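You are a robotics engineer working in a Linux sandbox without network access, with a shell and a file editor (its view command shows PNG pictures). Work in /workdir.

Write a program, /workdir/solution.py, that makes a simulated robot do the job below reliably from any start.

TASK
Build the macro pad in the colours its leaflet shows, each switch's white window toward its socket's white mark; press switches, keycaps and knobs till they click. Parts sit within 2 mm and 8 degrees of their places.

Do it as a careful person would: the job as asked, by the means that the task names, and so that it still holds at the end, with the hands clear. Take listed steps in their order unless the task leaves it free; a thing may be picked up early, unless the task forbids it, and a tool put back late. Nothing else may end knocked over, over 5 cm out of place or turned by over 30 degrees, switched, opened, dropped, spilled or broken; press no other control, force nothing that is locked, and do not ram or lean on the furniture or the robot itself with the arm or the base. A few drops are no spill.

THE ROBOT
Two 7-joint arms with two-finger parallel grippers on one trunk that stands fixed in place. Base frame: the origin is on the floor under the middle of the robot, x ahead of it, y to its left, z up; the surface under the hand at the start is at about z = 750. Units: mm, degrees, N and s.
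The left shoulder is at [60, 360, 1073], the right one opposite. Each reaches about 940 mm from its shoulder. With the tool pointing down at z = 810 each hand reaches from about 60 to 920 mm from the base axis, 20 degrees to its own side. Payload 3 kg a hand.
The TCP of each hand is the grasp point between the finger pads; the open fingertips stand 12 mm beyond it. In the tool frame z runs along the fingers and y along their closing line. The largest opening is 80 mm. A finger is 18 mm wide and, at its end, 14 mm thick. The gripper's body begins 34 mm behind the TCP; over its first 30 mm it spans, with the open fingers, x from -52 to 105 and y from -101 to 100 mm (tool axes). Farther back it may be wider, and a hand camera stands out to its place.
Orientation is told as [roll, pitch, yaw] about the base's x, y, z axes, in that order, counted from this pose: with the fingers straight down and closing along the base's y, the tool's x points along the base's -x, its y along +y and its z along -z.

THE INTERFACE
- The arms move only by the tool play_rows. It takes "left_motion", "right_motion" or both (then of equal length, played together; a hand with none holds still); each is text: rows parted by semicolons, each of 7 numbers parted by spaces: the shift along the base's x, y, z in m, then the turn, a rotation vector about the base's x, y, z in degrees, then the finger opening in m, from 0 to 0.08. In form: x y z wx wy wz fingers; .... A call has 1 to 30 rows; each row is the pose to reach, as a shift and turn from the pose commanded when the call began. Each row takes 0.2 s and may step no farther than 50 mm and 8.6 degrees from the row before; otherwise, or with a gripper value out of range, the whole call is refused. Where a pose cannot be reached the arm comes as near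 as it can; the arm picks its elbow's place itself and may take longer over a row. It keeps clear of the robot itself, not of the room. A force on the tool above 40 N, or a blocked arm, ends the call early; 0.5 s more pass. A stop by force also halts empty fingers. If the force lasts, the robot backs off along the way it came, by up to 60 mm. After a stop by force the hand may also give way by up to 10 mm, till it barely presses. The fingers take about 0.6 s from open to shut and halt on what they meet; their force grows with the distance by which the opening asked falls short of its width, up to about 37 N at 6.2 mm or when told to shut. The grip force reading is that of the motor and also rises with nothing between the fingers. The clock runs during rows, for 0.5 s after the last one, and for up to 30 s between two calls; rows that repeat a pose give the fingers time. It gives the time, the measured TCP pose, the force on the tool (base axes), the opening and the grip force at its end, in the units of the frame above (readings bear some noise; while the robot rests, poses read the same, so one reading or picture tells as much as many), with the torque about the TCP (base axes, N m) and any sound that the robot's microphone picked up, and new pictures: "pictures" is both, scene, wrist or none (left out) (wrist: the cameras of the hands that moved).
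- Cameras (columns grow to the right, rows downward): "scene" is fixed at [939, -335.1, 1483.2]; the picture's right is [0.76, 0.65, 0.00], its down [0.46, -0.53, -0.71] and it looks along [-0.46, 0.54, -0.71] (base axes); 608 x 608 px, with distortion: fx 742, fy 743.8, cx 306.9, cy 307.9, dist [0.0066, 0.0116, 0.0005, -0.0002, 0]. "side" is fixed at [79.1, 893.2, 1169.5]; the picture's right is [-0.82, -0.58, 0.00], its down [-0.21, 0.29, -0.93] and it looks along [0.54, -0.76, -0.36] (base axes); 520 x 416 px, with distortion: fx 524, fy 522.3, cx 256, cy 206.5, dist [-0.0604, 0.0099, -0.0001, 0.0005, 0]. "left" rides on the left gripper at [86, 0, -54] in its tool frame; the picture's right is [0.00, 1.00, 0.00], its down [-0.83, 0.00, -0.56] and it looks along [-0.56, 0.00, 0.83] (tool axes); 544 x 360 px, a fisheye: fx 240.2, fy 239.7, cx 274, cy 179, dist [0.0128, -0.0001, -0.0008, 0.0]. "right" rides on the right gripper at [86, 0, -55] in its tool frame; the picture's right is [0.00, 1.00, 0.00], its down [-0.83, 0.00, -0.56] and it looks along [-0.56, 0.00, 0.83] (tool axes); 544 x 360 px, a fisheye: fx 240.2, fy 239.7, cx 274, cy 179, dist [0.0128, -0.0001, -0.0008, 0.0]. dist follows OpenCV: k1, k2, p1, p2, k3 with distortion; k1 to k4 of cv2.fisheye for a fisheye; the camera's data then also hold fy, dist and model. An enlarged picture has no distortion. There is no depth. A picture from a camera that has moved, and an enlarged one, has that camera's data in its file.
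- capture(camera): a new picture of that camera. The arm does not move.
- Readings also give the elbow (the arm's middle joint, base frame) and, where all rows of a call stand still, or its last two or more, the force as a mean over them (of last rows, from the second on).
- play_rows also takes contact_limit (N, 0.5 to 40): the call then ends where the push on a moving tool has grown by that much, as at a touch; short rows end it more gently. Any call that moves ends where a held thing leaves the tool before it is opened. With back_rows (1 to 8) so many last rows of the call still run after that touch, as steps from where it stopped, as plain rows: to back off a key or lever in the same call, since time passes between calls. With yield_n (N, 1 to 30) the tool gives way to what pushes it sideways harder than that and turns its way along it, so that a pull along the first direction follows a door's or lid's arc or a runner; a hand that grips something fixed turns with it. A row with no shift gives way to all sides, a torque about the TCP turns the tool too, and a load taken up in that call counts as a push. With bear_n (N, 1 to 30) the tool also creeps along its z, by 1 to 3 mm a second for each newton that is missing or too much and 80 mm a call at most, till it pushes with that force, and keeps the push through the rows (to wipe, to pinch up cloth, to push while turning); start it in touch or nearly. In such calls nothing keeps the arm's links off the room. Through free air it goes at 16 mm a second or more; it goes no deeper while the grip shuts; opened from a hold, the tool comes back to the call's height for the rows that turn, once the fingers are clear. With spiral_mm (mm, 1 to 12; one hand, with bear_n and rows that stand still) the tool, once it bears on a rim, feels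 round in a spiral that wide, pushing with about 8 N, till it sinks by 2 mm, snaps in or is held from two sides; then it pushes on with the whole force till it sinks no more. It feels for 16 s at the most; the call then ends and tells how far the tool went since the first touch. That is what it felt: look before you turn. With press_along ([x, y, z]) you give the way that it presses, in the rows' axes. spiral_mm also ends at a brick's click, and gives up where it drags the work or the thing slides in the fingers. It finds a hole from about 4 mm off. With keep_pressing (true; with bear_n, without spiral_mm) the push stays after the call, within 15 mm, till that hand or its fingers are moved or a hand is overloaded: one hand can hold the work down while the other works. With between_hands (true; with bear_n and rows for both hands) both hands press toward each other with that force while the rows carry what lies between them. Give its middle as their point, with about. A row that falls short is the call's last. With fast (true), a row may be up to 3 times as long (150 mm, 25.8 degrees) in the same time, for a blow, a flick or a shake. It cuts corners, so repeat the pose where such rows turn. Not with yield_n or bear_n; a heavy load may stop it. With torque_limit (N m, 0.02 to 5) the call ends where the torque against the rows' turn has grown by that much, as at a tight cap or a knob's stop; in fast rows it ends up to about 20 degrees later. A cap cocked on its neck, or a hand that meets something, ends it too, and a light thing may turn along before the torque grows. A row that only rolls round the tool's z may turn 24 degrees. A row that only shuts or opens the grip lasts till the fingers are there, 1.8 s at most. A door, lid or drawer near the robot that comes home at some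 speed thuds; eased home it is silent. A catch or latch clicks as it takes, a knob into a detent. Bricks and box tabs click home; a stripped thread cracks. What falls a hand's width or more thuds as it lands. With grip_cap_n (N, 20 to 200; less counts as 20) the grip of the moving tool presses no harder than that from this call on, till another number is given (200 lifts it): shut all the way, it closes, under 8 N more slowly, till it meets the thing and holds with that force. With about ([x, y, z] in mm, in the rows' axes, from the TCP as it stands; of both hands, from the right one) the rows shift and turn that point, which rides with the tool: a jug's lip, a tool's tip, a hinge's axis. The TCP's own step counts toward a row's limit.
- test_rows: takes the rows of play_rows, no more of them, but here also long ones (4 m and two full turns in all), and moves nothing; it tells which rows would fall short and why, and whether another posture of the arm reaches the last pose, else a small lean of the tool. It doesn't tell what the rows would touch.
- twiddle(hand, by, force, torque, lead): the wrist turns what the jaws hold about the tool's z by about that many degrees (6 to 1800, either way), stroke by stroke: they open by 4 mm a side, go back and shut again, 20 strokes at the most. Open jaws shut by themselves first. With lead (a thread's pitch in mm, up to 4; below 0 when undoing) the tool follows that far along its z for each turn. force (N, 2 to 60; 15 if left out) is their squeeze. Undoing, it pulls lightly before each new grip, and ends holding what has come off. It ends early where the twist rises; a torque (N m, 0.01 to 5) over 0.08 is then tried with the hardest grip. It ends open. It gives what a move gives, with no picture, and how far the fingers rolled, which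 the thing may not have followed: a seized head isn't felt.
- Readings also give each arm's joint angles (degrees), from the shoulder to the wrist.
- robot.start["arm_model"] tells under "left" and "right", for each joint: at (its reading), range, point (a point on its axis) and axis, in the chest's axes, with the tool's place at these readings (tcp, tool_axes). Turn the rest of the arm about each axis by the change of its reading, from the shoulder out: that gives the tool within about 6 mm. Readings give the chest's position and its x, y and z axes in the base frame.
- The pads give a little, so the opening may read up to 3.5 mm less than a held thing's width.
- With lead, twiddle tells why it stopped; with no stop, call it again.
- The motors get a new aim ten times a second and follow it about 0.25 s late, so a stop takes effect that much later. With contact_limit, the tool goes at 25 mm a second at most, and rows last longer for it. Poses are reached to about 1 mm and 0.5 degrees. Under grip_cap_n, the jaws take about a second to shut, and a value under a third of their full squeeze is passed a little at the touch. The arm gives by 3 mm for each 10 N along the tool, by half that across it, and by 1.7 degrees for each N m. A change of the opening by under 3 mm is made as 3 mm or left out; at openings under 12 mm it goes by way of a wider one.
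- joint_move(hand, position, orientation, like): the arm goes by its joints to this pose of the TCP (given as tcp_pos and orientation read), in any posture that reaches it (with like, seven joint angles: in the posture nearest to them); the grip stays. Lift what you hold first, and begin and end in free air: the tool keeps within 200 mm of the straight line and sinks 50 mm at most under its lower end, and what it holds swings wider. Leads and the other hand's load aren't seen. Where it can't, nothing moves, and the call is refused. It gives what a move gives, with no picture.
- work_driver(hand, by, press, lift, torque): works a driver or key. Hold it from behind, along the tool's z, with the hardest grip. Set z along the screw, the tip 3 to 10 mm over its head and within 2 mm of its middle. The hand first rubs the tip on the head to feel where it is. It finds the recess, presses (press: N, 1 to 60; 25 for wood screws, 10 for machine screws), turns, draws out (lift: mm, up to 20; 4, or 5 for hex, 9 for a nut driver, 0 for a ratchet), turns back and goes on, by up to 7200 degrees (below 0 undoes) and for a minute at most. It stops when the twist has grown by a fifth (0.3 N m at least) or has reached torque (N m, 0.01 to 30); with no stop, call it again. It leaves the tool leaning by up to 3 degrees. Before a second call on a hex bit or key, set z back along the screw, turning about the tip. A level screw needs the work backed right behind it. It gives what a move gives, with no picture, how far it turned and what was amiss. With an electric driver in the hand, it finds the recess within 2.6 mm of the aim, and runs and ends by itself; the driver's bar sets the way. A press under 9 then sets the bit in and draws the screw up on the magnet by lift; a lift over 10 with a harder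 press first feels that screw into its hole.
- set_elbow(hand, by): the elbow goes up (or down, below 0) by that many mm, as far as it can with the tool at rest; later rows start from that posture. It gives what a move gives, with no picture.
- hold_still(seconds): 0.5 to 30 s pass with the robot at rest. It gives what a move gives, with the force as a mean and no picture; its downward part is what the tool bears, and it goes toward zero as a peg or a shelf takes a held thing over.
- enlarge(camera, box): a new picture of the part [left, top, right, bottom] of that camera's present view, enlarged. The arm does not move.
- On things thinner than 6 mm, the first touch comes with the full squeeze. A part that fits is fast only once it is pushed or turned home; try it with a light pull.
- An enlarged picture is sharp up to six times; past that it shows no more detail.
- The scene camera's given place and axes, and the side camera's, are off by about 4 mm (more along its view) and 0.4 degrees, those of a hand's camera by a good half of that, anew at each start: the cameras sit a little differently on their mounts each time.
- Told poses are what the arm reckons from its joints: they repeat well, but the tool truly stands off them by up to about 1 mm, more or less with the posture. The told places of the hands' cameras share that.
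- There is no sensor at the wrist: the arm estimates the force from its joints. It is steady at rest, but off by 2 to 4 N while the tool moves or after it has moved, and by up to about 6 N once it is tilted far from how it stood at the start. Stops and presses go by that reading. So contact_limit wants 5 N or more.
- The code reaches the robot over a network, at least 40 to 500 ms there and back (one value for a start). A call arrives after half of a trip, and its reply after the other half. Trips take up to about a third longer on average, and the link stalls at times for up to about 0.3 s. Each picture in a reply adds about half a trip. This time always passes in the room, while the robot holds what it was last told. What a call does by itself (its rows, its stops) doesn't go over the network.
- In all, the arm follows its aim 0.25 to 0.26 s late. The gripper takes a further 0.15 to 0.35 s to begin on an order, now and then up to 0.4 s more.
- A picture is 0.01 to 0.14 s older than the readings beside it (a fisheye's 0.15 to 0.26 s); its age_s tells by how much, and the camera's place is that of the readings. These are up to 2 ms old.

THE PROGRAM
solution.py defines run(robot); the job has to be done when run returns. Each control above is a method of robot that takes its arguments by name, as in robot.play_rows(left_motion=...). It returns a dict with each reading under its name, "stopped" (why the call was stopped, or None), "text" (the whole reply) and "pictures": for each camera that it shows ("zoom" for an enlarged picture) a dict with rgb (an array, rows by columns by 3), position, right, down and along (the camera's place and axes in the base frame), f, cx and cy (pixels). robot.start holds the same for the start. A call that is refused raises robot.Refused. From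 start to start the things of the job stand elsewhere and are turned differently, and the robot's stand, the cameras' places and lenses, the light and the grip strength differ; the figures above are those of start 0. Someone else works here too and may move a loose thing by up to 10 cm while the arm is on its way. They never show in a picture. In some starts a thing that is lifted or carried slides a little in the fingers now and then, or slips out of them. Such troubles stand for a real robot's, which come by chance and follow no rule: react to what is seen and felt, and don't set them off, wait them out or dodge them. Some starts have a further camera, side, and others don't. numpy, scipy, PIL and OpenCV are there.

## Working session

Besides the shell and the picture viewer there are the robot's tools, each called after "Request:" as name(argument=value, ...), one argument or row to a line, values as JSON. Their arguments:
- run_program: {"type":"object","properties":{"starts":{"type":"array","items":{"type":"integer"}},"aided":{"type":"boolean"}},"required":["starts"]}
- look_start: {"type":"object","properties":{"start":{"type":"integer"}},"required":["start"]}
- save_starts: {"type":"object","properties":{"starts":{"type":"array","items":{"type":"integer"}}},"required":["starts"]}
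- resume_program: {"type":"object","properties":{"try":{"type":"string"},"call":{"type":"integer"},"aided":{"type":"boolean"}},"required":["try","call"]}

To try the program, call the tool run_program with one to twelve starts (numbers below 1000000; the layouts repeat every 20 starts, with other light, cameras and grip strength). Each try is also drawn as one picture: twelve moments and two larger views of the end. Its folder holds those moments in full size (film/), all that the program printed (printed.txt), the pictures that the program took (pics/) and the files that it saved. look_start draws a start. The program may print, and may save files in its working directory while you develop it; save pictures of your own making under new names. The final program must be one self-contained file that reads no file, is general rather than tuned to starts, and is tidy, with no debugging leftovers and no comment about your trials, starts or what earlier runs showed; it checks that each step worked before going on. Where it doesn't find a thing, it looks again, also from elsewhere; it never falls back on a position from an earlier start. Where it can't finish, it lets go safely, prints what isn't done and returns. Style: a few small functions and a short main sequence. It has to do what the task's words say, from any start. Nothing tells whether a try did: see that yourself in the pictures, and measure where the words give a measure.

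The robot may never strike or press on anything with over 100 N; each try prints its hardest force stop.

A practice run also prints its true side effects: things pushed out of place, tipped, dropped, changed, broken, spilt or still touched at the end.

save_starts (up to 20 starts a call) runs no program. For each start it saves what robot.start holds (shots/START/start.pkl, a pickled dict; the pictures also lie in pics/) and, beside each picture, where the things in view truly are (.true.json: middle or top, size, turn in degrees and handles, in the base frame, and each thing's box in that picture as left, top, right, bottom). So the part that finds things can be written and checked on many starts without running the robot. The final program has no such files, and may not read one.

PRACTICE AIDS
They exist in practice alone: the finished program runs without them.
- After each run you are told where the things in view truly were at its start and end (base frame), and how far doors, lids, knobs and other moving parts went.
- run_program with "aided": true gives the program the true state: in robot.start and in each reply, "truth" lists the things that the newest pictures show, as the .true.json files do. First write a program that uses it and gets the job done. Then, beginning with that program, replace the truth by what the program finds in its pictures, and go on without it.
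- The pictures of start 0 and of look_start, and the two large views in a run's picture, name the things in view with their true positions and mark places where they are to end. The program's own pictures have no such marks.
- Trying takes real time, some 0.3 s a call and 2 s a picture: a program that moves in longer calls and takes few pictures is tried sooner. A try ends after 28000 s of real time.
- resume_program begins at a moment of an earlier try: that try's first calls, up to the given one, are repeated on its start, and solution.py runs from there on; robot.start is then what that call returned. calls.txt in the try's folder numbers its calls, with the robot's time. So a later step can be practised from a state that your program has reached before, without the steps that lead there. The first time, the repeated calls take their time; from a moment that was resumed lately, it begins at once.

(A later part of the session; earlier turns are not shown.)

View /workdir/dev/m.png

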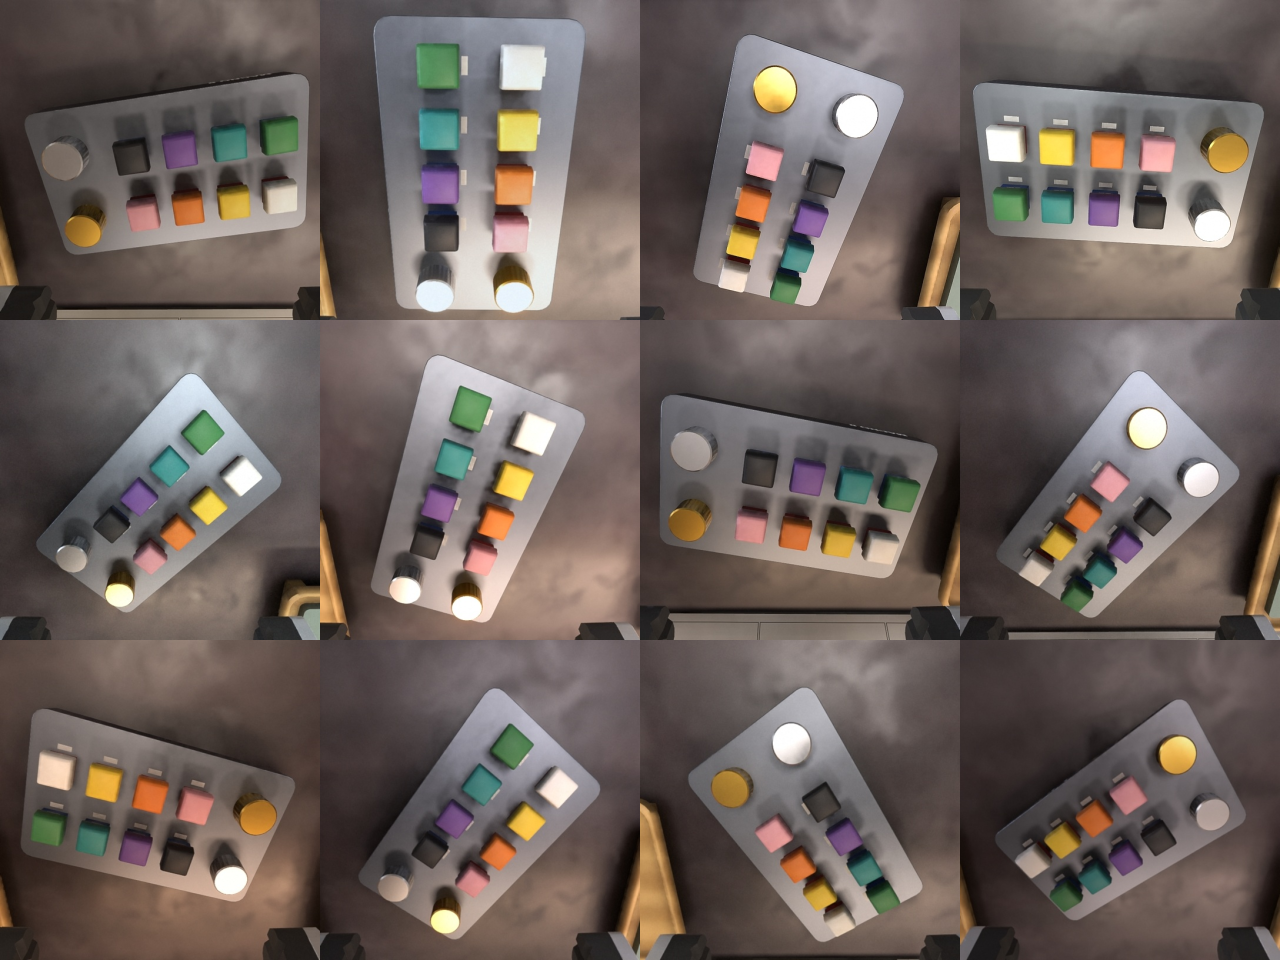

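```bash
cd /workdir && ls && ls dev dev/src && wc -l dev/src/*.py && cat dev/src/a_head.py dev/src/b_see.py
```

```text
dev
pics
runs
shots
solution.py
start0
dev:
CAL.pkl
M.py
ba.py
base.py
build.py
cal_0_left.pkl
cal_0_right.pkl
cal_4_left.pkl
cal_4_right.pkl
cols.pkl
core.py
data.py
drops.pkl
layouts.py
lg.sh
m.png
m2.png
mont.py
pic.py
rec.py
resume.py
scenes0.png
scenes1.png
shapes.py
src
src_v2_backup
src_v3_backup
stats.py
survey.py
survey.txt
t_blob.py
t_cal.py
t_clear.py
t_col.py
t_col2.py
t_f1.py
t_f2.py
t_f3.py
t_f4.py
t_f5.py
t_f6.py
t_fallen.py
t_find.py
t_leaf.py
t_lock.py
t_mont_drop.py
t_out.py
t_shape.py
t_show.py
t_twist.py
tools.py
track.py
vw.py
x_drag.py
x_drop.py
x_lose.py
x_press.py
x_servo.py
x_spiral.py

dev/src:
a_head.py
b_see.py
c_move.py
d_job.py
z_debug.py
  164 dev/src/a_head.py
  309 dev/src/b_see.py
  123 dev/src/c_move.py
  355 dev/src/d_job.py
   52 dev/src/z_debug.py
 1003 total
"""Builds the macro pad as its leaflet shows. Lengths are in mm, angles in degrees, poses are 4x4 frames."""
from collections import namedtuple

import cv2
import numpy as np
from scipy.ndimage import gaussian_filter1d, maximum_filter
from scipy.optimize import linear_sum_assignment
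from scipy.spatial.transform import Rotation

TABLE, PLATE, TRAVEL = 750, 772.7, 824
FINGERTIP = 12
SOCKETS = [(x, y) for y in (18, -18) for x in (-60, -33, -6, 21)]
SHAFTS = [(58, 22), (58, -22)]
COLOURS = {
    "switch": dict(red=(1.11, 0.48, 0.40), blue=(0.52, 0.65, 0.94)),
    "keycap": dict(white=(1.07, 1.03, 0.98), yellow=(1.01, 0.84, 0.30), orange=(0.95, 0.52, 0.24),
                   pink=(1.08, 0.81, 0.82), green=(0.33, 0.53, 0.33), teal=(0.39, 0.69, 0.67),
                   purple=(0.59, 0.43, 0.68), black=(0.30, 0.28, 0.27)),
    "knob": dict(gold=(0.71, 0.50, 0.17), silver=(0.64, 0.60, 0.56)),
}
WOOD = (0.76, 0.58, 0.37)
SEARCH_SPOTS = [(560, 110), (560, 390), (560, -170)]
FRONT_SPOTS = [(370, 50), (400, 330), (400, -230)]
LEANS = (-33, 52)
OUT_OF_RANGE = 2000


class Stuck(Exception):
    """The job cannot go on."""


# Geometry

def pose(xyz=(0, 0, 0), yaw=0, pitch=0, roll=0):
    frame = np.eye(4)
    frame[:3, :3] = Rotation.from_euler("xyz", [roll, pitch, yaw], degrees=True).as_matrix()
    frame[:3, 3] = xyz
    return frame


def raised(frame, height):
    return pose((0, 0, height)) @ frame


def apply(frame, points):
    return np.asarray(points, float) @ frame[:3, :3].T + frame[:3, 3]


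def between(frame, other):
    return np.linalg.inv(frame) @ other


def yaw_of(frame):
    return np.degrees(np.arctan2(frame[1, 0], frame[0, 0]))


def lean_of(frame):
    """How far the frame's z axis leans toward +x."""
    return np.degrees(np.arctan2(frame[0, 2], frame[2, 2]))


def wrap(angle, middle=0):
    return (angle - middle + 180) % 360 - 180 + middle


def nudged(frame, change):
    step = np.eye(4)
    step[:3, :3] = cv2.Rodrigues(np.radians(change[3:]))[0]
    step[:3, 3] = change[:3]
    return frame @ step


def box_corners(frame, half_x, half_y, low=0, high=0):
    return apply(frame, [[x, y, z] for x in (-half_x, half_x) for y in (-half_y, half_y) for z in (low, high)])


# Shapes. An edge is two points and a sign: 1 if dark inside, -1 if bright inside, 0 for any change of colour.

def ring(half, corner, z, steps=3):
    angles = np.radians([quarter + k * 90 / steps for quarter in (0, 90, 180, 270) for k in range(steps + 1)])
    signs = np.repeat([[1, 1], [-1, 1], [-1, -1], [1, -1]], steps + 1, axis=0)
    return np.c_[signs * (half - corner) + corner * np.c_[np.cos(angles), np.sin(angles)], np.full(len(angles), z)]


def pieces(a, b, count, sign=0):
    return [[*a + (b - a) * k / count, *a + (b - a) * (k + 1) / count, sign] for k in range(count)]


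def rectangle(x, y, z, half_x, half_y, sign, count=1):
    corners = np.array([[1, 1, 0], [-1, 1, 0], [-1, -1, 0], [1, -1, 0], [1, 1, 0]]) * [half_x, half_y, 0] + [x, y, z]
    return [edge for a, b in zip(corners, corners[1:]) for edge in pieces(a, b, count, sign)]


def outline(vertices, eye):
    """The edges of a convex body's silhouette as seen from eye."""
    rays = vertices - eye
    ahead = rays.mean(0) / np.linalg.norm(rays.mean(0))
    flat = rays @ np.linalg.svd(ahead[None])[2][1:].T / (rays @ ahead)[:, None]
    hull = vertices[cv2.convexHull(np.float32(flat * 1000), returnPoints=False).ravel()]
    return [edge for a, b in zip(hull, np.roll(hull, 1, axis=0))
            for edge in pieces(a, b, int(np.linalg.norm(np.cross(b - a, ahead)) / 3 + 0.6))]


def hidden(eye, points, low, high):
    """Which points a box hides from the eye."""
    rays = points - eye + 1e-9
    near, far = np.sort([(low - eye) / rays, (high - eye) / rays], axis=0)
    return near.max(-1) < np.minimum(far.min(-1), 1)


def circle(radius, z):
    points = ring(radius, radius, z, 6 if radius > 5 else 2)
    return [[*a, *b, 0] for a, b in zip(points, points[1:]) if np.linalg.norm(a - b) > 1]


def solid(*rings):
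    return np.vstack([ring(half, corner, z, 6 if corner > 5 else 2) for half, corner, z in rings])


def inner_box(vertices):
    return vertices.min(0) + 1, vertices.max(0) - 1


class Shape(namedtuple("Shape", "solids top_marks bottom_marks")):
    """Convex solids, and edges that show from above or from below."""

    def edges(self, eye):
        marks = self.top_marks if eye[2] > 12 else self.bottom_marks if eye[2] < -12 else []
        edges = np.array([edge for vertices in self.solids for edge in outline(vertices, eye)] + marks)
        for vertices in self.solids:
            edges = edges[~hidden(eye, (edges[:, :3] + edges[:, 3:6]) / 2, *inner_box(vertices))]
        return edges


class Kind(namedtuple("Kind", "name standing lying yaws turns grip seat entry crown")):
    """A kind of part: its shapes, the yaws to seek it at, the turns it may be fitted with, and its heights.

    grip and crown are above its underside, seat is above the plate, and entry is above the seat.
    """

    @property
    def half(self):
        return self.standing.solids[0][:, 0].max()

    @property
    def top(self):
        return self.standing.solids[0][:, 2].max()

    def block(self, frame):
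        return frame, *inner_box(self.standing.solids[0])


HOUSING = solid((7.8, 0.5, 0), (7.8, 0.5, 5.2), (6.4, 0.5, 6.6))
BASE = solid((7, 0.3, 0), (7, 0.3, -3.6), (5.7, 0.3, -5))
STEM, POST = solid((2, 1.4, 6.6), (2, 1.4, 10.2)), solid((2, 2, -5), (2, 2, -8.3))
CAP = Shape([solid((8.8, 0.4, 0.3), (8.7, 0.4, 8.4), (8.25, 0.4, 9.45), (7.2, 0.4, 9.9))], [],
            rectangle(0, 0, 0.3, 2.5, 2.5, 0, 2))
DIAL = Shape([solid((10.5, 10.5, 0), (11, 11, 0.5), (11, 11, 15.2), (10, 10, 16.2))], circle(10, 16.2),
             circle(10.5, 0) + circle(3.2, 0))
SWITCH = Kind("switch", Shape([HOUSING], rectangle(0, 5.75, 6.6, 4, 2.3, -1, 2), []), Shape([HOUSING, BASE, STEM, POST], [], []),
              yaws=range(0, 360, 15), turns=(0,), grip=10.5, seat=0.3, entry=5, crown=10)
KEYCAP = Kind("keycap", CAP, CAP, yaws=range(0, 90, 15), turns=(0, 180), grip=13.5, seat=6.8, entry=4, crown=9.9)
KNOB = Kind("knob", DIAL, DIAL, yaws=(0,), turns=(0, 180), grip=14, seat=0.5, entry=11.5, crown=16.2)
Part = namedtuple("Part", "kind colour spot")


# Seeing

def camera_pose(picture):
    frame = np.eye(4)
    frame[:3] = np.array([picture[key] for key in ("right", "down", "along", "position")]).T
    return frame


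class View:
    """An enlarged picture with its camera's pose and the boxes that block its sight."""

    def __init__(self, picture, correction, blocks):
        self.rgb = picture["rgb"].astype(np.float32)
        self.focal, self.centre = picture["f"], np.array([picture["cx"], picture["cy"]])
        self.told = camera_pose(picture)
        self.pose, self.blocks = self.told @ correction, blocks

    def pixels(self, points, camera=None):
        local = apply(np.linalg.inv(self.pose if camera is None else camera), points)
        return self.centre + self.focal * local[..., :2] / np.maximum(local[..., 2:], 1)

    def colours(self, pixels):
        return cv2.remap(self.rgb, pixels.astype(np.float32), None, cv2.INTER_LINEAR, borderMode=cv2.BORDER_REPLICATE)

    def shows(self, points):
        pixels = self.pixels(points)
        seen = ((pixels > 2) & (pixels < np.array(self.rgb.shape[1::-1]) - 3)).all(-1)
        for frame, low, high in self.blocks:
            seen &= ~hidden(between(frame, self.pose)[:3, 3], apply(np.linalg.inv(frame), points), low, high)
        return seen

    def flat(self, frame, half):
        """The picture laid onto the frame's xy plane at 1 mm a pixel, each pixel's point, and whether it is in sight."""
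        across = np.arange(-half, half + 1.0)
        points = apply(frame, np.stack(np.meshgrid(across, across, [0.0], indexing="ij"), -1)[:, :, 0])
        return self.colours(self.pixels(points)), points, self.shows(points)

    def at_height(self, point, height):
        eye = self.pose[:3, 3]
        return eye + (point - eye) * (height - eye[2]) / (point[2] - eye[2])


def find_edges(view, frame, edges, reach):
    """For each model edge in sight: its middle, the pixel where the picture has it, its normal, and if it was found."""
    edges = edges[view.shows(apply(frame, edges[:, :6].reshape(-1, 2, 3))).all(1)]
    if not len(edges):
        return np.zeros((0, 3)), np.zeros((0, 2)), np.zeros((0, 2)), np.zeros(0)
    ends = apply(frame, edges[:, :6].reshape(-1, 2, 3))
    pixels = view.pixels(ends)
    along = pixels[:, 1] - pixels[:, 0]
    normal = along[:, ::-1] * [-1, 1] / np.linalg.norm(along, axis=1, keepdims=True)
    per_mm = view.focal / ((ends.mean(1) - view.pose[:3, 3]) @ view.pose[:3, 2])[:, None]
    offsets = np.linspace(-reach, reach, 41)
    line = pixels[:, :1] + np.linspace(0.15, 0.85, 12)[:, None] * along[:, None]
    grid = line[:, :, None] + offsets[:, None] * (normal * per_mm)[:, None, None]
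    profiles = view.colours(grid.reshape(-1, 41, 2)).reshape(-1, 12, 41, 3).mean(1)
    blur = max(1.3, 2.4 / reach)
    slope = gaussian_filter1d(profiles, blur, axis=1, order=1, mode="nearest") * blur * 2.5
    strength = np.where(edges[:, 6:] == 0, np.linalg.norm(slope, axis=2), edges[:, 6:] * slope.mean(2))
    peaks = (strength[:, 1:-1] > strength[:, :-2]) & (strength[:, 1:-1] >= strength[:, 2:])
    best = (strength[:, 1:-1] * peaks * (1 - 0.6 * (offsets[1:-1] / reach) ** 2)).argmax(1) + 1
    before, top, after = (strength[np.arange(len(best)), best + k] for k in (-1, 0, 1))
    offset = offsets[best] + reach / 40 * (after - before) / np.maximum(2 * top - before - after, 1e-6)
    found = view.pixels(ends.mean(1)) + np.clip(offset, -reach, reach)[:, None] * normal * per_mm
    return (edges[:, :3] + edges[:, 3:6]) / 2, found, normal / per_mm, (top > 3) & (top >= before) & (top >= after)


def fit(views, model, start, spread, reaches=(4, 2, 1, 0.6)):
    """Fits a model's edges to the views and returns its pose and the share of edges that agree.

    spread tells how far its shift and turn, and then those of the camera on its mount, may be off; 0 locks one.
    """
    spread = np.r_[spread, np.zeros(12 - len(spread))]
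    free, change = spread > 0, np.zeros(12)
    cameras = [view.pose for view in views]

    def misfit(change):
        frame = nudged(start, change[:6])
        return np.concatenate([((view.pixels(apply(frame, points), nudged(camera, change[6:])) - found) * normal).sum(1)
                               for view, camera, (points, found, normal, _) in zip(views, cameras, hits)])

    for reach in reaches:
        frame = nudged(start, change[:6])
        hits = [find_edges(view, frame, model.edges(between(frame, view.pose)[:3, 3]), reach) for view in views]
        valid = np.concatenate([hit[3] for hit in hits])
        errors = misfit(change)
        slopes = np.array([misfit(change + 1e-3 * unit) - errors for unit in np.eye(12)[free]]).T / 1e-3
        step = np.zeros(free.sum())
        for width in reach * np.array([0.6, 0.4, 0.3, 0.2, 0.2, 0.2]):
            weighted = slopes.T * valid / (1 + ((errors + slopes @ step) / width) ** 2) / 0.2 ** 2
            step = -np.linalg.solve(weighted @ slopes + np.diag(spread[free] ** -2.0),
                                    weighted @ errors + change[free] / spread[free] ** 2)
        change[free] += step
        for view, camera in zip(views, cameras):
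            view.pose = nudged(camera, change[6:])
    agreeing = valid * np.exp(-0.5 * (misfit(change) / (0.4 * reaches[-1])) ** 2)
    return nudged(start, change[:6]), agreeing.sum() / (len(agreeing) + 1)


def best_of(fits):
    return max(fits, key=lambda result: result[1])


def log_slopes(picture):
    return np.gradient(cv2.GaussianBlur(np.log(picture + 15), None, 0.8), axis=(0, 1))


def closedness(picture, seen):
    """How clearly each pixel is ringed by an outline of a part's size."""
    down, right = log_slopes(picture)
    sides = []
    for angle in np.arange(16) * np.pi / 8:
        spoke = np.zeros((29, 29), np.uint8)
        for radius in range(7, 14):
            spoke[14 + round(radius * np.cos(angle)), 14 + round(radius * np.sin(angle))] = 1
        slope = np.linalg.norm(down * np.cos(angle) + right * np.sin(angle), axis=2) * seen
        sides.append(cv2.dilate(slope, spoke, borderValue=0))
    return cv2.GaussianBlur(np.sort(sides, axis=0)[1:6].mean(0).astype(np.float32), None, 2)


def peaks_of(score, least):
    peaks = np.argwhere((score == maximum_filter(score, 15)) & (score > least))
    return sorted(map(tuple, peaks), key=lambda peak: -score[peak])


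def patch_colour(picture, row, column, half=4):
    return np.median(picture[max(row - half, 0):row + half + 1, max(column - half, 0):column + half + 1], axis=(0, 1))


def colour_cost(colour, kind, name):
    """How far a colour is from the named one; shade counts for little."""
    ratio = np.log((colour + 0.05) / (np.array(COLOURS[kind.name][name]) + 0.05))
    shade = np.maximum(np.abs(ratio.mean(-1) + 0.15) - 0.15, 0)
    return ratio.std(-1) * 3 ** 0.5 + shade * (0.1 if kind is KNOB else 0.4)


def likeness(picture, seen, part):
    """How much the patch round each pixel looks like the part, by colour and by size."""
    costs = {name: colour_cost(picture, part.kind, name) for name in COLOURS[part.kind.name]}
    alike = np.exp(-(costs[part.colour] / 0.22) ** 2) * (costs[part.colour] == np.min(list(costs.values()), axis=0))
    ringed = np.minimum(closedness(picture * 180, seen) / 0.08, 1)
    return cv2.GaussianBlur(cv2.blur(alike * seen, (13, 13)) * ringed ** 2, None, 2)


class Pad:
    """The case with the parts that are in it so far."""

    def __init__(self):
        self.frame, self.parts = None, []

    def nominal(self):
        return raised(self.frame, PLATE - self.frame[2, 3])

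    def place(self, part):
        return self.frame @ pose((*part.spot, part.kind.seat))

    def blocks(self):
        return [part.kind.block(self.place(part)) for part in self.parts]

    def covers(self, point):
        return (np.abs(apply(np.linalg.inv(self.frame), point)[:2]) < (80, 48)).all()

    def explains(self, point, kind):
        """Whether what looks like a loose part of this kind at the point belongs to the case or is fitted to it."""
        fitted = [self.place(part)[:2, 3] for part in self.parts if kind is SWITCH or part.kind is not SWITCH]
        return self.covers(point) and (point[2] < PLATE - 3 or any(np.hypot(*xy - point[:2]) < 8 for xy in fitted))

    def edges(self, eye):
        edges = rectangle(0, 0, 0, 79.7, 47.2, 0, 8)
        edges = [edge for index, edge in enumerate(edges) if 0 < index % 8 < 7]
        for x, y in SOCKETS:
            edges += rectangle(x, y + 11.28, 0, 4.05, 1.48, -1)
            if not any(part.spot == (x, y) for part in self.parts):
                edges += rectangle(x, y, 0, 7.47, 7.47, 1)
        for part in {part.spot: part for part in self.parts}.values():
            origin = np.array([*part.spot, part.kind.seat])
            edges += list(part.kind.standing.edges(eye - origin)[::3] + [*origin, *origin, 0])
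        return np.array(edges)

    def guesses(self, view, middle):
        """The frames at which the grid of sockets best matches the picture."""
        picture, points, seen = view.flat(pose((*middle, PLATE + 5)), 200)
        ringed, guesses = np.minimum(closedness(picture, seen), 0.12), []
        for yaw in range(0, 360, 3):
            shifts = np.round(apply(pose(yaw=yaw), np.c_[SOCKETS, np.zeros(8)])[:, :2]).astype(int)
            score = sum(np.roll(ringed, -shift, axis=(0, 1)) for shift in shifts)
            guesses.append((pose((*points.reshape(-1, 3)[score.argmax(), :2], PLATE), yaw), score.max()))
        return [frame for frame, _ in sorted(guesses, key=lambda guess: -guess[1])[:16]]


def read_sheet(view, near):
    """Finds the leaflet's FROM ABOVE panel; returns the sheet's frame at its middle, or None."""
    facing = pose(near, -90) @ pose(roll=60)
    picture, points, seen = view.flat(facing, 300)
    value = picture.max(2)
    paper = cv2.morphologyEx(cv2.GaussianBlur(value, None, 1), cv2.MORPH_CLOSE, np.ones((81, 81), np.uint8))
    dark = np.uint8((value < 0.62 * paper) & seen)
    for contour in cv2.findContours(dark, cv2.RETR_LIST, cv2.CHAIN_APPROX_NONE)[0]:
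        top, left, height, width = cv2.boundingRect(contour)
        if 55 < width < 140 and abs(width / height - 1.69) < 0.12 and cv2.contourArea(contour) > 0.88 * width * height:
            eye, middle = view.pose[:3, 3], points[left:left + width, top:top + height].mean((0, 1))
            facing[:3, 3] = eye + (middle - eye) * 91 / width
            return facing
    return None


def printed_names(view, sheet, kind, spots):
    """The names of the colours that are printed at these spots of the sheet."""
    picture = view.flat(sheet, 220)[0]
    paper = patch_colour(picture, 220, 220 + 36)
    colours = [patch_colour(picture, 220 + round(u), 220 + round(v), 2) / paper for u, v in spots]
    names = list(COLOURS[kind.name])
    costs = np.array([[colour_cost(colour, kind, name) for name in names] for colour in colours])
    chosen = linear_sum_assignment(costs)
    note("printed", kind.name, costs[chosen])  #D
    return [names[index] for index in chosen[1]] if costs[chosen].max() < 0.5 else []


def sheet_parts(view, sheet):
    """All parts in the order of the leaflet's steps."""
    rows = printed_names(view, sheet, SWITCH, [(-166, 190), (-66, 190)])
    parts = [Part(SWITCH, name, spot) for name, spot in zip(np.repeat(rows, 4), SOCKETS)]
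    for kind, spots in ((KEYCAP, SOCKETS), (KNOB, SHAFTS)):
        names = printed_names(view, sheet, kind, np.array(spots) * 0.567)
        parts += [Part(kind, name, spot) for name, spot in zip(names, spots)]
    return parts


def trays_in(picture, seen):
    """Which pixels lie inside a tray, and the colour that white has there, judged by the wood."""
    hue, saturation, _ = cv2.split(cv2.cvtColor(picture / 255, cv2.COLOR_RGB2HSV))
    wood = np.uint8(seen & (hue > 18) & (hue < 50) & (saturation > 0.38))
    wood, trays = cv2.morphologyEx(wood, cv2.MORPH_OPEN, np.ones((3, 3))), np.zeros_like(wood)
    for contour in cv2.findContours(wood, cv2.RETR_EXTERNAL, cv2.CHAIN_APPROX_SIMPLE)[0]:
        if min(cv2.minAreaRect(contour)[1]) > 60:
            cv2.fillConvexPoly(trays, cv2.convexHull(contour), 1)
    white = np.median(picture[wood & trays > 0], axis=0) / WOOD if trays.any() else None
    return cv2.erode(trays, np.ones((25, 25))), white


def edginess(view, frame, half):
    """Where the frame's xy plane shows sharp edges, at 1 mm a pixel; what is out of sight counts as one."""
    picture, _, seen = view.flat(frame, half)
    return np.float32((np.linalg.norm(log_slopes(picture), axis=(0, 3)) > 0.08) | ~seen)


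def crowding(view, grasp, kind):
    """How much stands where the fingers would come down."""
    edges = edginess(view, pose((*grasp[:2, 3], grasp[2, 3] - 8), yaw_of(grasp)), 26)[17:36]
    width = 23 - round(kind.half)
    return max(edges[:, :width].mean(), edges[:, -width:].mean())


def hollow(view, frame, kind):
    """Whether the top of a cap or knob at this pose shows the hole of an underside."""
    grey = view.flat(frame @ pose((0, 0, kind.top)), 6)[0].mean(2)
    around = min(side.mean() for side in (grey[5:8, :2], grey[5:8, -2:], grey[:2, 5:8], grey[-2:, 5:8]))
    return kind is not SWITCH and grey[5:8, 5:8].mean() < 0.83 * around


def coloured(view, white, frame, part, tolerance):
    """Whether what is at this pose has the part's colour."""
    colour = view.flat(pose(apply(frame, (0, 0, part.kind.top / 2))), 7)[0].mean((0, 1)) / white
    least = min(colour_cost(colour, part.kind, name) for name in COLOURS[part.kind.name])
    return colour_cost(colour, part.kind, part.colour) < min(least + 0.08, tolerance)


def fit_standing(views, kind, frame, heights, yaws=(0,)):
    """Fits an upright part that the first view shows at the frame, from each of these heights and yaws."""
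    middle = apply(frame, (0, 0, kind.top / 2))
    starts = [pose(views[0].at_height(middle, height + kind.top / 2) - (0, 0, kind.top / 2), yaw_of(frame) + yaw)
              for height in heights for yaw in yaws]
    return best_of(fit(views, kind.standing, start, [4, 4, 6, 0, 0, 10 * (kind is not KNOB)]) for start in starts)


def rough_pose(view, kind, point):
    """The pose of a part that stands near the point, from one picture taken from above."""
    picture, points, seen = view.flat(pose(point), 36)
    ringed = closedness(picture, seen) * seen * np.exp(-(np.linalg.norm(points - point, axis=2) / 20) ** 2)
    middle = points.reshape(-1, 3)[ringed.argmax()]
    return fit_standing([view], kind, pose(middle - (0, 0, kind.top / 2)), (PLATE + 8, TABLE + 5), kind.yaws)


def middle_of(views, white, part, point):
    """Where near the point the views agree on something that looks like the part."""
    best = []
    for height in range(TABLE + 5, TABLE + 48, 4):
        layers = [view.flat(pose((*point[:2], height)), 32) for view in views]
        points = layers[0][1]
        score = sum(likeness(picture / white, seen, part) for picture, _, seen in layers)
        score *= np.exp(-(np.linalg.norm((points - point)[..., :2], axis=2) / 35) ** 2)
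        best.append((points.reshape(-1, 3)[score.argmax()], score.max()))
    return best_of(best)[0]


def lying_pose(views, kind, middle):
    """The pose of a part that may lie any way up, and how well it fits."""
    spread = [4, 4, 4, 15, 15, 15 * (kind is not KNOB)]
    starts = [pose(middle, yaw, tilt) @ pose((0, 0, -kind.top / 2))
              for tilt in (0, 45, 90, 135, 180) for yaw in range(0, 360 if tilt % 180 else 90, 18)]
    rough = sorted((fit(views, kind.lying, start, spread, (4, 2.5, 1.2)) for start in starts), key=lambda one: -one[1])
    frame, quality = best_of(fit(views, kind.lying, start, spread, (2, 1, 0.6)) for start, _ in rough[:8])
    flip = pose((0, 0, kind.top), pitch=180)
    if kind is not SWITCH and abs(frame[2, 2]) > 0.8:
        frame = frame if frame[2, 2] > 0 else frame @ flip
        frame = frame @ flip if hollow(views[0], frame, kind) else frame
    return frame, quality
```

```bash
cd /workdir && cat dev/src/c_move.py dev/src/z_debug.py dev/build.py
```

```text
# Moving

class Hand:
    """One arm with its gripper and camera. Its frame has the base's axes when the fingers point down."""

    def __init__(self, robot, name):
        self.robot, self.name, self.side = robot, name, 1 if name == "left" else -1
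        self.reply, self.lens = robot.start, robot.start["pictures"][name]
        self.aim, self.opening, self.clicked = self.pose, 80, False
        self.mount, self.correction = between(self.pose, camera_pose(self.lens)), np.eye(4)
        self.white = np.full(3, 200.0)

    @property
    def pose(self):
        roll, pitch, yaw = self.reply[self.name + "_orientation"]
        return pose(self.reply[self.name + "_tcp_pos"], yaw, pitch, roll)

    @property
    def gap(self):
        return self.reply[self.name + "_finger_gap"]

    def distance(self, point):
        return np.hypot(point[0] - 60, point[1] - 360 * self.side)

    def twist(self, frame):
        """How far the wrist stands from the middle of its range at this pose."""
        bearing = np.degrees(np.arctan2(frame[1, 3] - 360 * self.side, frame[0, 3] - 60))
        return wrap(yaw_of(frame) - bearing + 45 * self.side)

    def move(self, target=None, opening=None, step=40, rest=1, **options):
        """One straight move; tells whether the hand arrived."""
        target = self.aim if target is None else target
        self.opening = self.opening if opening is None else opening
        shift = target[:3, 3] - self.aim[:3, 3]
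        turn = Rotation.from_matrix(target[:3, :3] @ self.aim[:3, :3].T).as_rotvec(degrees=True)
        count = min(int(max(np.linalg.norm(shift) / step, np.linalg.norm(turn) / 8)) + 1, 30 - rest)
        shares = np.minimum(np.arange(1, count + rest + 1) / count, 1)
        rows = [[*share * shift / 1000, *share * turn, self.opening / 1000] for share in shares]
        motion = "; ".join(" ".join(f"{value:.6f}" for value in row) for row in rows)
        self.reply = self.robot.play_rows(**{self.name + "_motion": motion}, **options)
        self.clicked |= any(line.startswith("heard") and ("snap" in line or "click" in line)
                            for line in self.reply["text"].splitlines())
        arrived = not self.reply["stopped"] and np.linalg.norm((self.pose - target)[:3, 3]) < 2.5
        log_move(self, target, options)  #D
        self.aim = target if arrived else self.pose
        return arrived

    def rise(self):
        if self.aim[2, 3] < TRAVEL - 1:
            self.move(raised(self.aim, TRAVEL - self.aim[2, 3]), step=20, rest=0)

    def travel(self, target, opening=None):
        """Goes to the target by a way that clears the trays and keeps within the wrist's range."""
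        self.rise()
        above = raised(target, max(TRAVEL - target[2, 3], 0))
        swing = wrap(yaw_of(above) - yaw_of(self.aim), self.twist(above) - self.twist(self.aim))
        if abs(swing) > 150:
            self.move(pose((self.aim + above)[:3, 3] / 2, yaw_of(self.aim) + swing / 2), opening, rest=0)
        arrived = self.move(above, opening, rest=2)
        return arrived and (target[2, 3] >= TRAVEL or self.move(target, step=5, rest=2, contact_limit=10))

    def settle(self, target):
        """Takes out what is left between the hand and a target close by."""
        for _ in range(2):
            error = (target - self.pose)[:3, 3]
            if np.abs(error[:2]).max() < 0.35 and np.abs(target - self.pose)[:3, :3].max() < 0.015:
                break
            self.move(pose(self.aim[:3, 3] + error - target[:3, 3]) @ target, step=5)

    def lower(self, height, force=7, step=2):
        """Goes straight down to this height or till it touches; returns how far above the height it ended."""
        self.move(raised(self.aim, height - self.pose[2, 3]), step=step, contact_limit=force)
        return self.pose[2, 3] - height

    def close_on(self, grasp, kind, spare):
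        """Comes down on a part from just above it and shuts the fingers; tells whether it holds it."""
        above = raised(grasp, kind.top + 6)
        self.move(above, opening=2 * kind.half + spare, step=5, rest=3, contact_limit=10)
        self.settle(above)
        if self.lower(grasp[2, 3], step=3) > 2 or np.linalg.norm((self.pose - grasp)[:2, 3]) > 2.5:
            note("BLOCKED", self.pose[2, 3] - grasp[2, 3])  #D
            return False
        self.move(opening=0, rest=2)
        if not self.holds(kind):
            note("MISSED", self.gap)  #D
            self.release()
        return self.opening == 0

    def holds(self, kind):
        return self.opening == 0 and abs(self.gap + 0.85 - 2 * kind.half) < 1.3

    def release(self):
        self.move(opening=self.gap + 5, rest=2)

    def set_down(self, target):
        """Lowers what the hand holds till it touches, near the target, and lets it go."""
        self.travel(raised(target, 16))
        self.lower(target[2, 3] - 6)
        self.release()

    def park(self):
        home = pose((420, 450 * self.side, 1020))
        if not np.allclose(self.aim, home):
            self.travel(home)

    def look(self, points, blocks=()):
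        """An enlarged picture round the points."""
        local = apply(np.linalg.inv(self.pose @ self.mount @ self.correction), points)
        off_axis = np.linalg.norm(local[:, :2], axis=1, keepdims=True)
        angle = np.arctan2(off_axis, local[:, 2:])
        radius = angle if self.lens.get("model") == "fisheye" else np.tan(np.minimum(angle, 1.3))
        pixels = [self.lens["cx"], self.lens["cy"]] + self.lens["f"] * radius * local[:, :2] / off_axis
        size = np.array(self.lens["rgb"].shape[1::-1])
        low, high = np.clip(pixels.min(0), 0, size - 40), np.clip(pixels.max(0), 40, size)
        box = [int(value) for value in (*low, *np.maximum(high, low + 40))]
        picture = self.robot.enlarge(camera=self.name, box=box)["pictures"]["zoom"]
        fingers = [(self.pose @ pose(yaw=yaw) @ pose((0, self.gap / 2, 0)), np.array(low), np.array(high))
                   for yaw in (0, 180) for low, high in (((-10, 1, -12.5), (10, 16, 16)), ((-13, 10, 8), (13, 45, 50)))]
        view = View(picture, self.correction, fingers + list(blocks))  #D
        keep(view, self)  #D
        return View(picture, self.correction, fingers + list(blocks))


import os, pickle, time
np.set_printoptions(suppress=True, linewidth=250, precision=2)
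_LOG = []; _N = [0, 0]
def _f(a):
    if isinstance(a, np.ndarray) and a.shape == (4, 4):
        r = Rotation.from_matrix(a[:3, :3]).as_euler("xyz", degrees=True)
        return "[%.2f %.2f %.2f|r%.1f p%.1f y%.1f]" % (*a[:3, 3], *r)
    if isinstance(a, (float, np.floating)): return "%.2f" % a
    return str(a)
def note(*a):
    if not _LOG: _LOG.append(open("log.txt", "w"))
    print("#%d" % _N[1], *[_f(x) for x in a], file=_LOG[0], flush=True)
def log_move(h, target, options):
    r = h.reply
    extra = [l[:110] for l in r["text"].split("\n") if l and not l.startswith(("left_", "right_", "chest", "t:", "left j", "right j", "stops so", "truth"))]
    note("   .", h.name[0], "t%.0f" % r["t"], h.pose, "err", (h.pose - target)[:3, 3], "gap", h.gap, "F", r[h.name + "_force"], options or "", extra or "")
def show(tag, v, frame, model):
    im = np.clip(v.rgb, 0, 255).astype(np.uint8).copy(); E = model.edges(between(frame, v.pose)[:3, 3])
    P, F, N, ok = find_edges(v, frame, E, .8); q = v.pixels(apply(frame, P)) if len(P) else []
    for a, b, n, o in zip(q, F, N, ok):
        t = np.array([n[1], -n[0]]); t = t / np.linalg.norm(t) * 4; good = o and abs((a - b) @ n) < .35
        cv2.line(im, tuple(np.int32((a - t) * 16)), tuple(np.int32((a + t) * 16)), (0, 255, 0) if good else (255, 0, 255), 1, cv2.LINE_AA, 4)
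    name = "%03d_%s" % (_N[1], tag); cv2.putText(im, name, (5, 15), 0, .5, (255, 255, 0))
    cv2.imwrite("o" + name + ".jpg", im[..., ::-1])
    pickle.dump(frame, open("f" + name + ".pkl", "wb"))
def keep(v, h):
    pickle.dump(dict(rgb=cv2.imencode(".jpg", v.rgb[..., ::-1].astype(np.uint8), [1, 97, cv2.IMWRITE_JPEG_SAMPLING_FACTOR, cv2.IMWRITE_JPEG_SAMPLING_FACTOR_444])[1], focal=v.focal, centre=v.centre, told=v.told, pose=v.pose, blocks=v.blocks, hand=h.pose, gap=h.gap, name=h.name, truth=_T[0]), open("v%03d.pkl" % _N[1], "wb"))
_T = [None]; _ALL = []
def dump(b, part, attempt):
    plain = lambda p: (p.kind.name, str(p.colour), p.spot)
    pickle.dump(dict(frame=b.pad.frame, done=[plain(p) for p in b.pad.parts], todo=[plain(p) for p in _ALL[_ALL.index(part):]], all=[plain(p) for p in _ALL], sheet=b.sheet, free=b.free_spot, last=b.last_spot,
                     ready=[h.name for h in b.ready], hands={h.name: (h.correction, h.white, h.opening, h.aim) for h in (b.left, b.right)}), open("s%03d.pkl" % _N[1], "wb"))
def final_look(b):
    if b.pad.frame is None: return
    h = b.take(b.left); m = b.pad.frame[:3, 3]
    h.travel(pose(m + (10, 0, 110), 0, 10), opening=80); v = h.look(box_corners(b.pad.frame, 85, 55)); cv2.imwrite("final.jpg", v.rgb[..., ::-1].astype(np.uint8))
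_run = run
def run(robot):
    first = dict(robot.start)
    if "left" not in first["pictures"] or "right" not in first["pictures"]:
        first["pictures"] = {n: robot.capture(camera=n)["pictures"][n] for n in ("left", "right")}
    class Proxy:
        start, Refused = first, robot.Refused
        def __getattr__(self, name):
            def call(**k):
                _N[1] += 1
                r = getattr(robot, name)(**k); _T[0] = r.get("truth") or _T[0]
                return r
            return call
    _T.append(robot.start.get('truth') or []); _run(Proxy())
import glob,sys,re
files=sorted(glob.glob('/workdir/dev/src/*.py'))
if 'final' in sys.argv:
    text=''.join(open(f).read() for f in files if not f.endswith('z_debug.py'))
    text=''.join(l for l in text.splitlines(True) if not l.rstrip().endswith('#D'))
else: text=''.join(open(f).read() for f in files+['/workdir/dev/'+a for a in sys.argv[1:]])
compile(text,'s','exec'); open('/workdir/solution.py','w').write(text); print(len(text.splitlines()),'lines')
```

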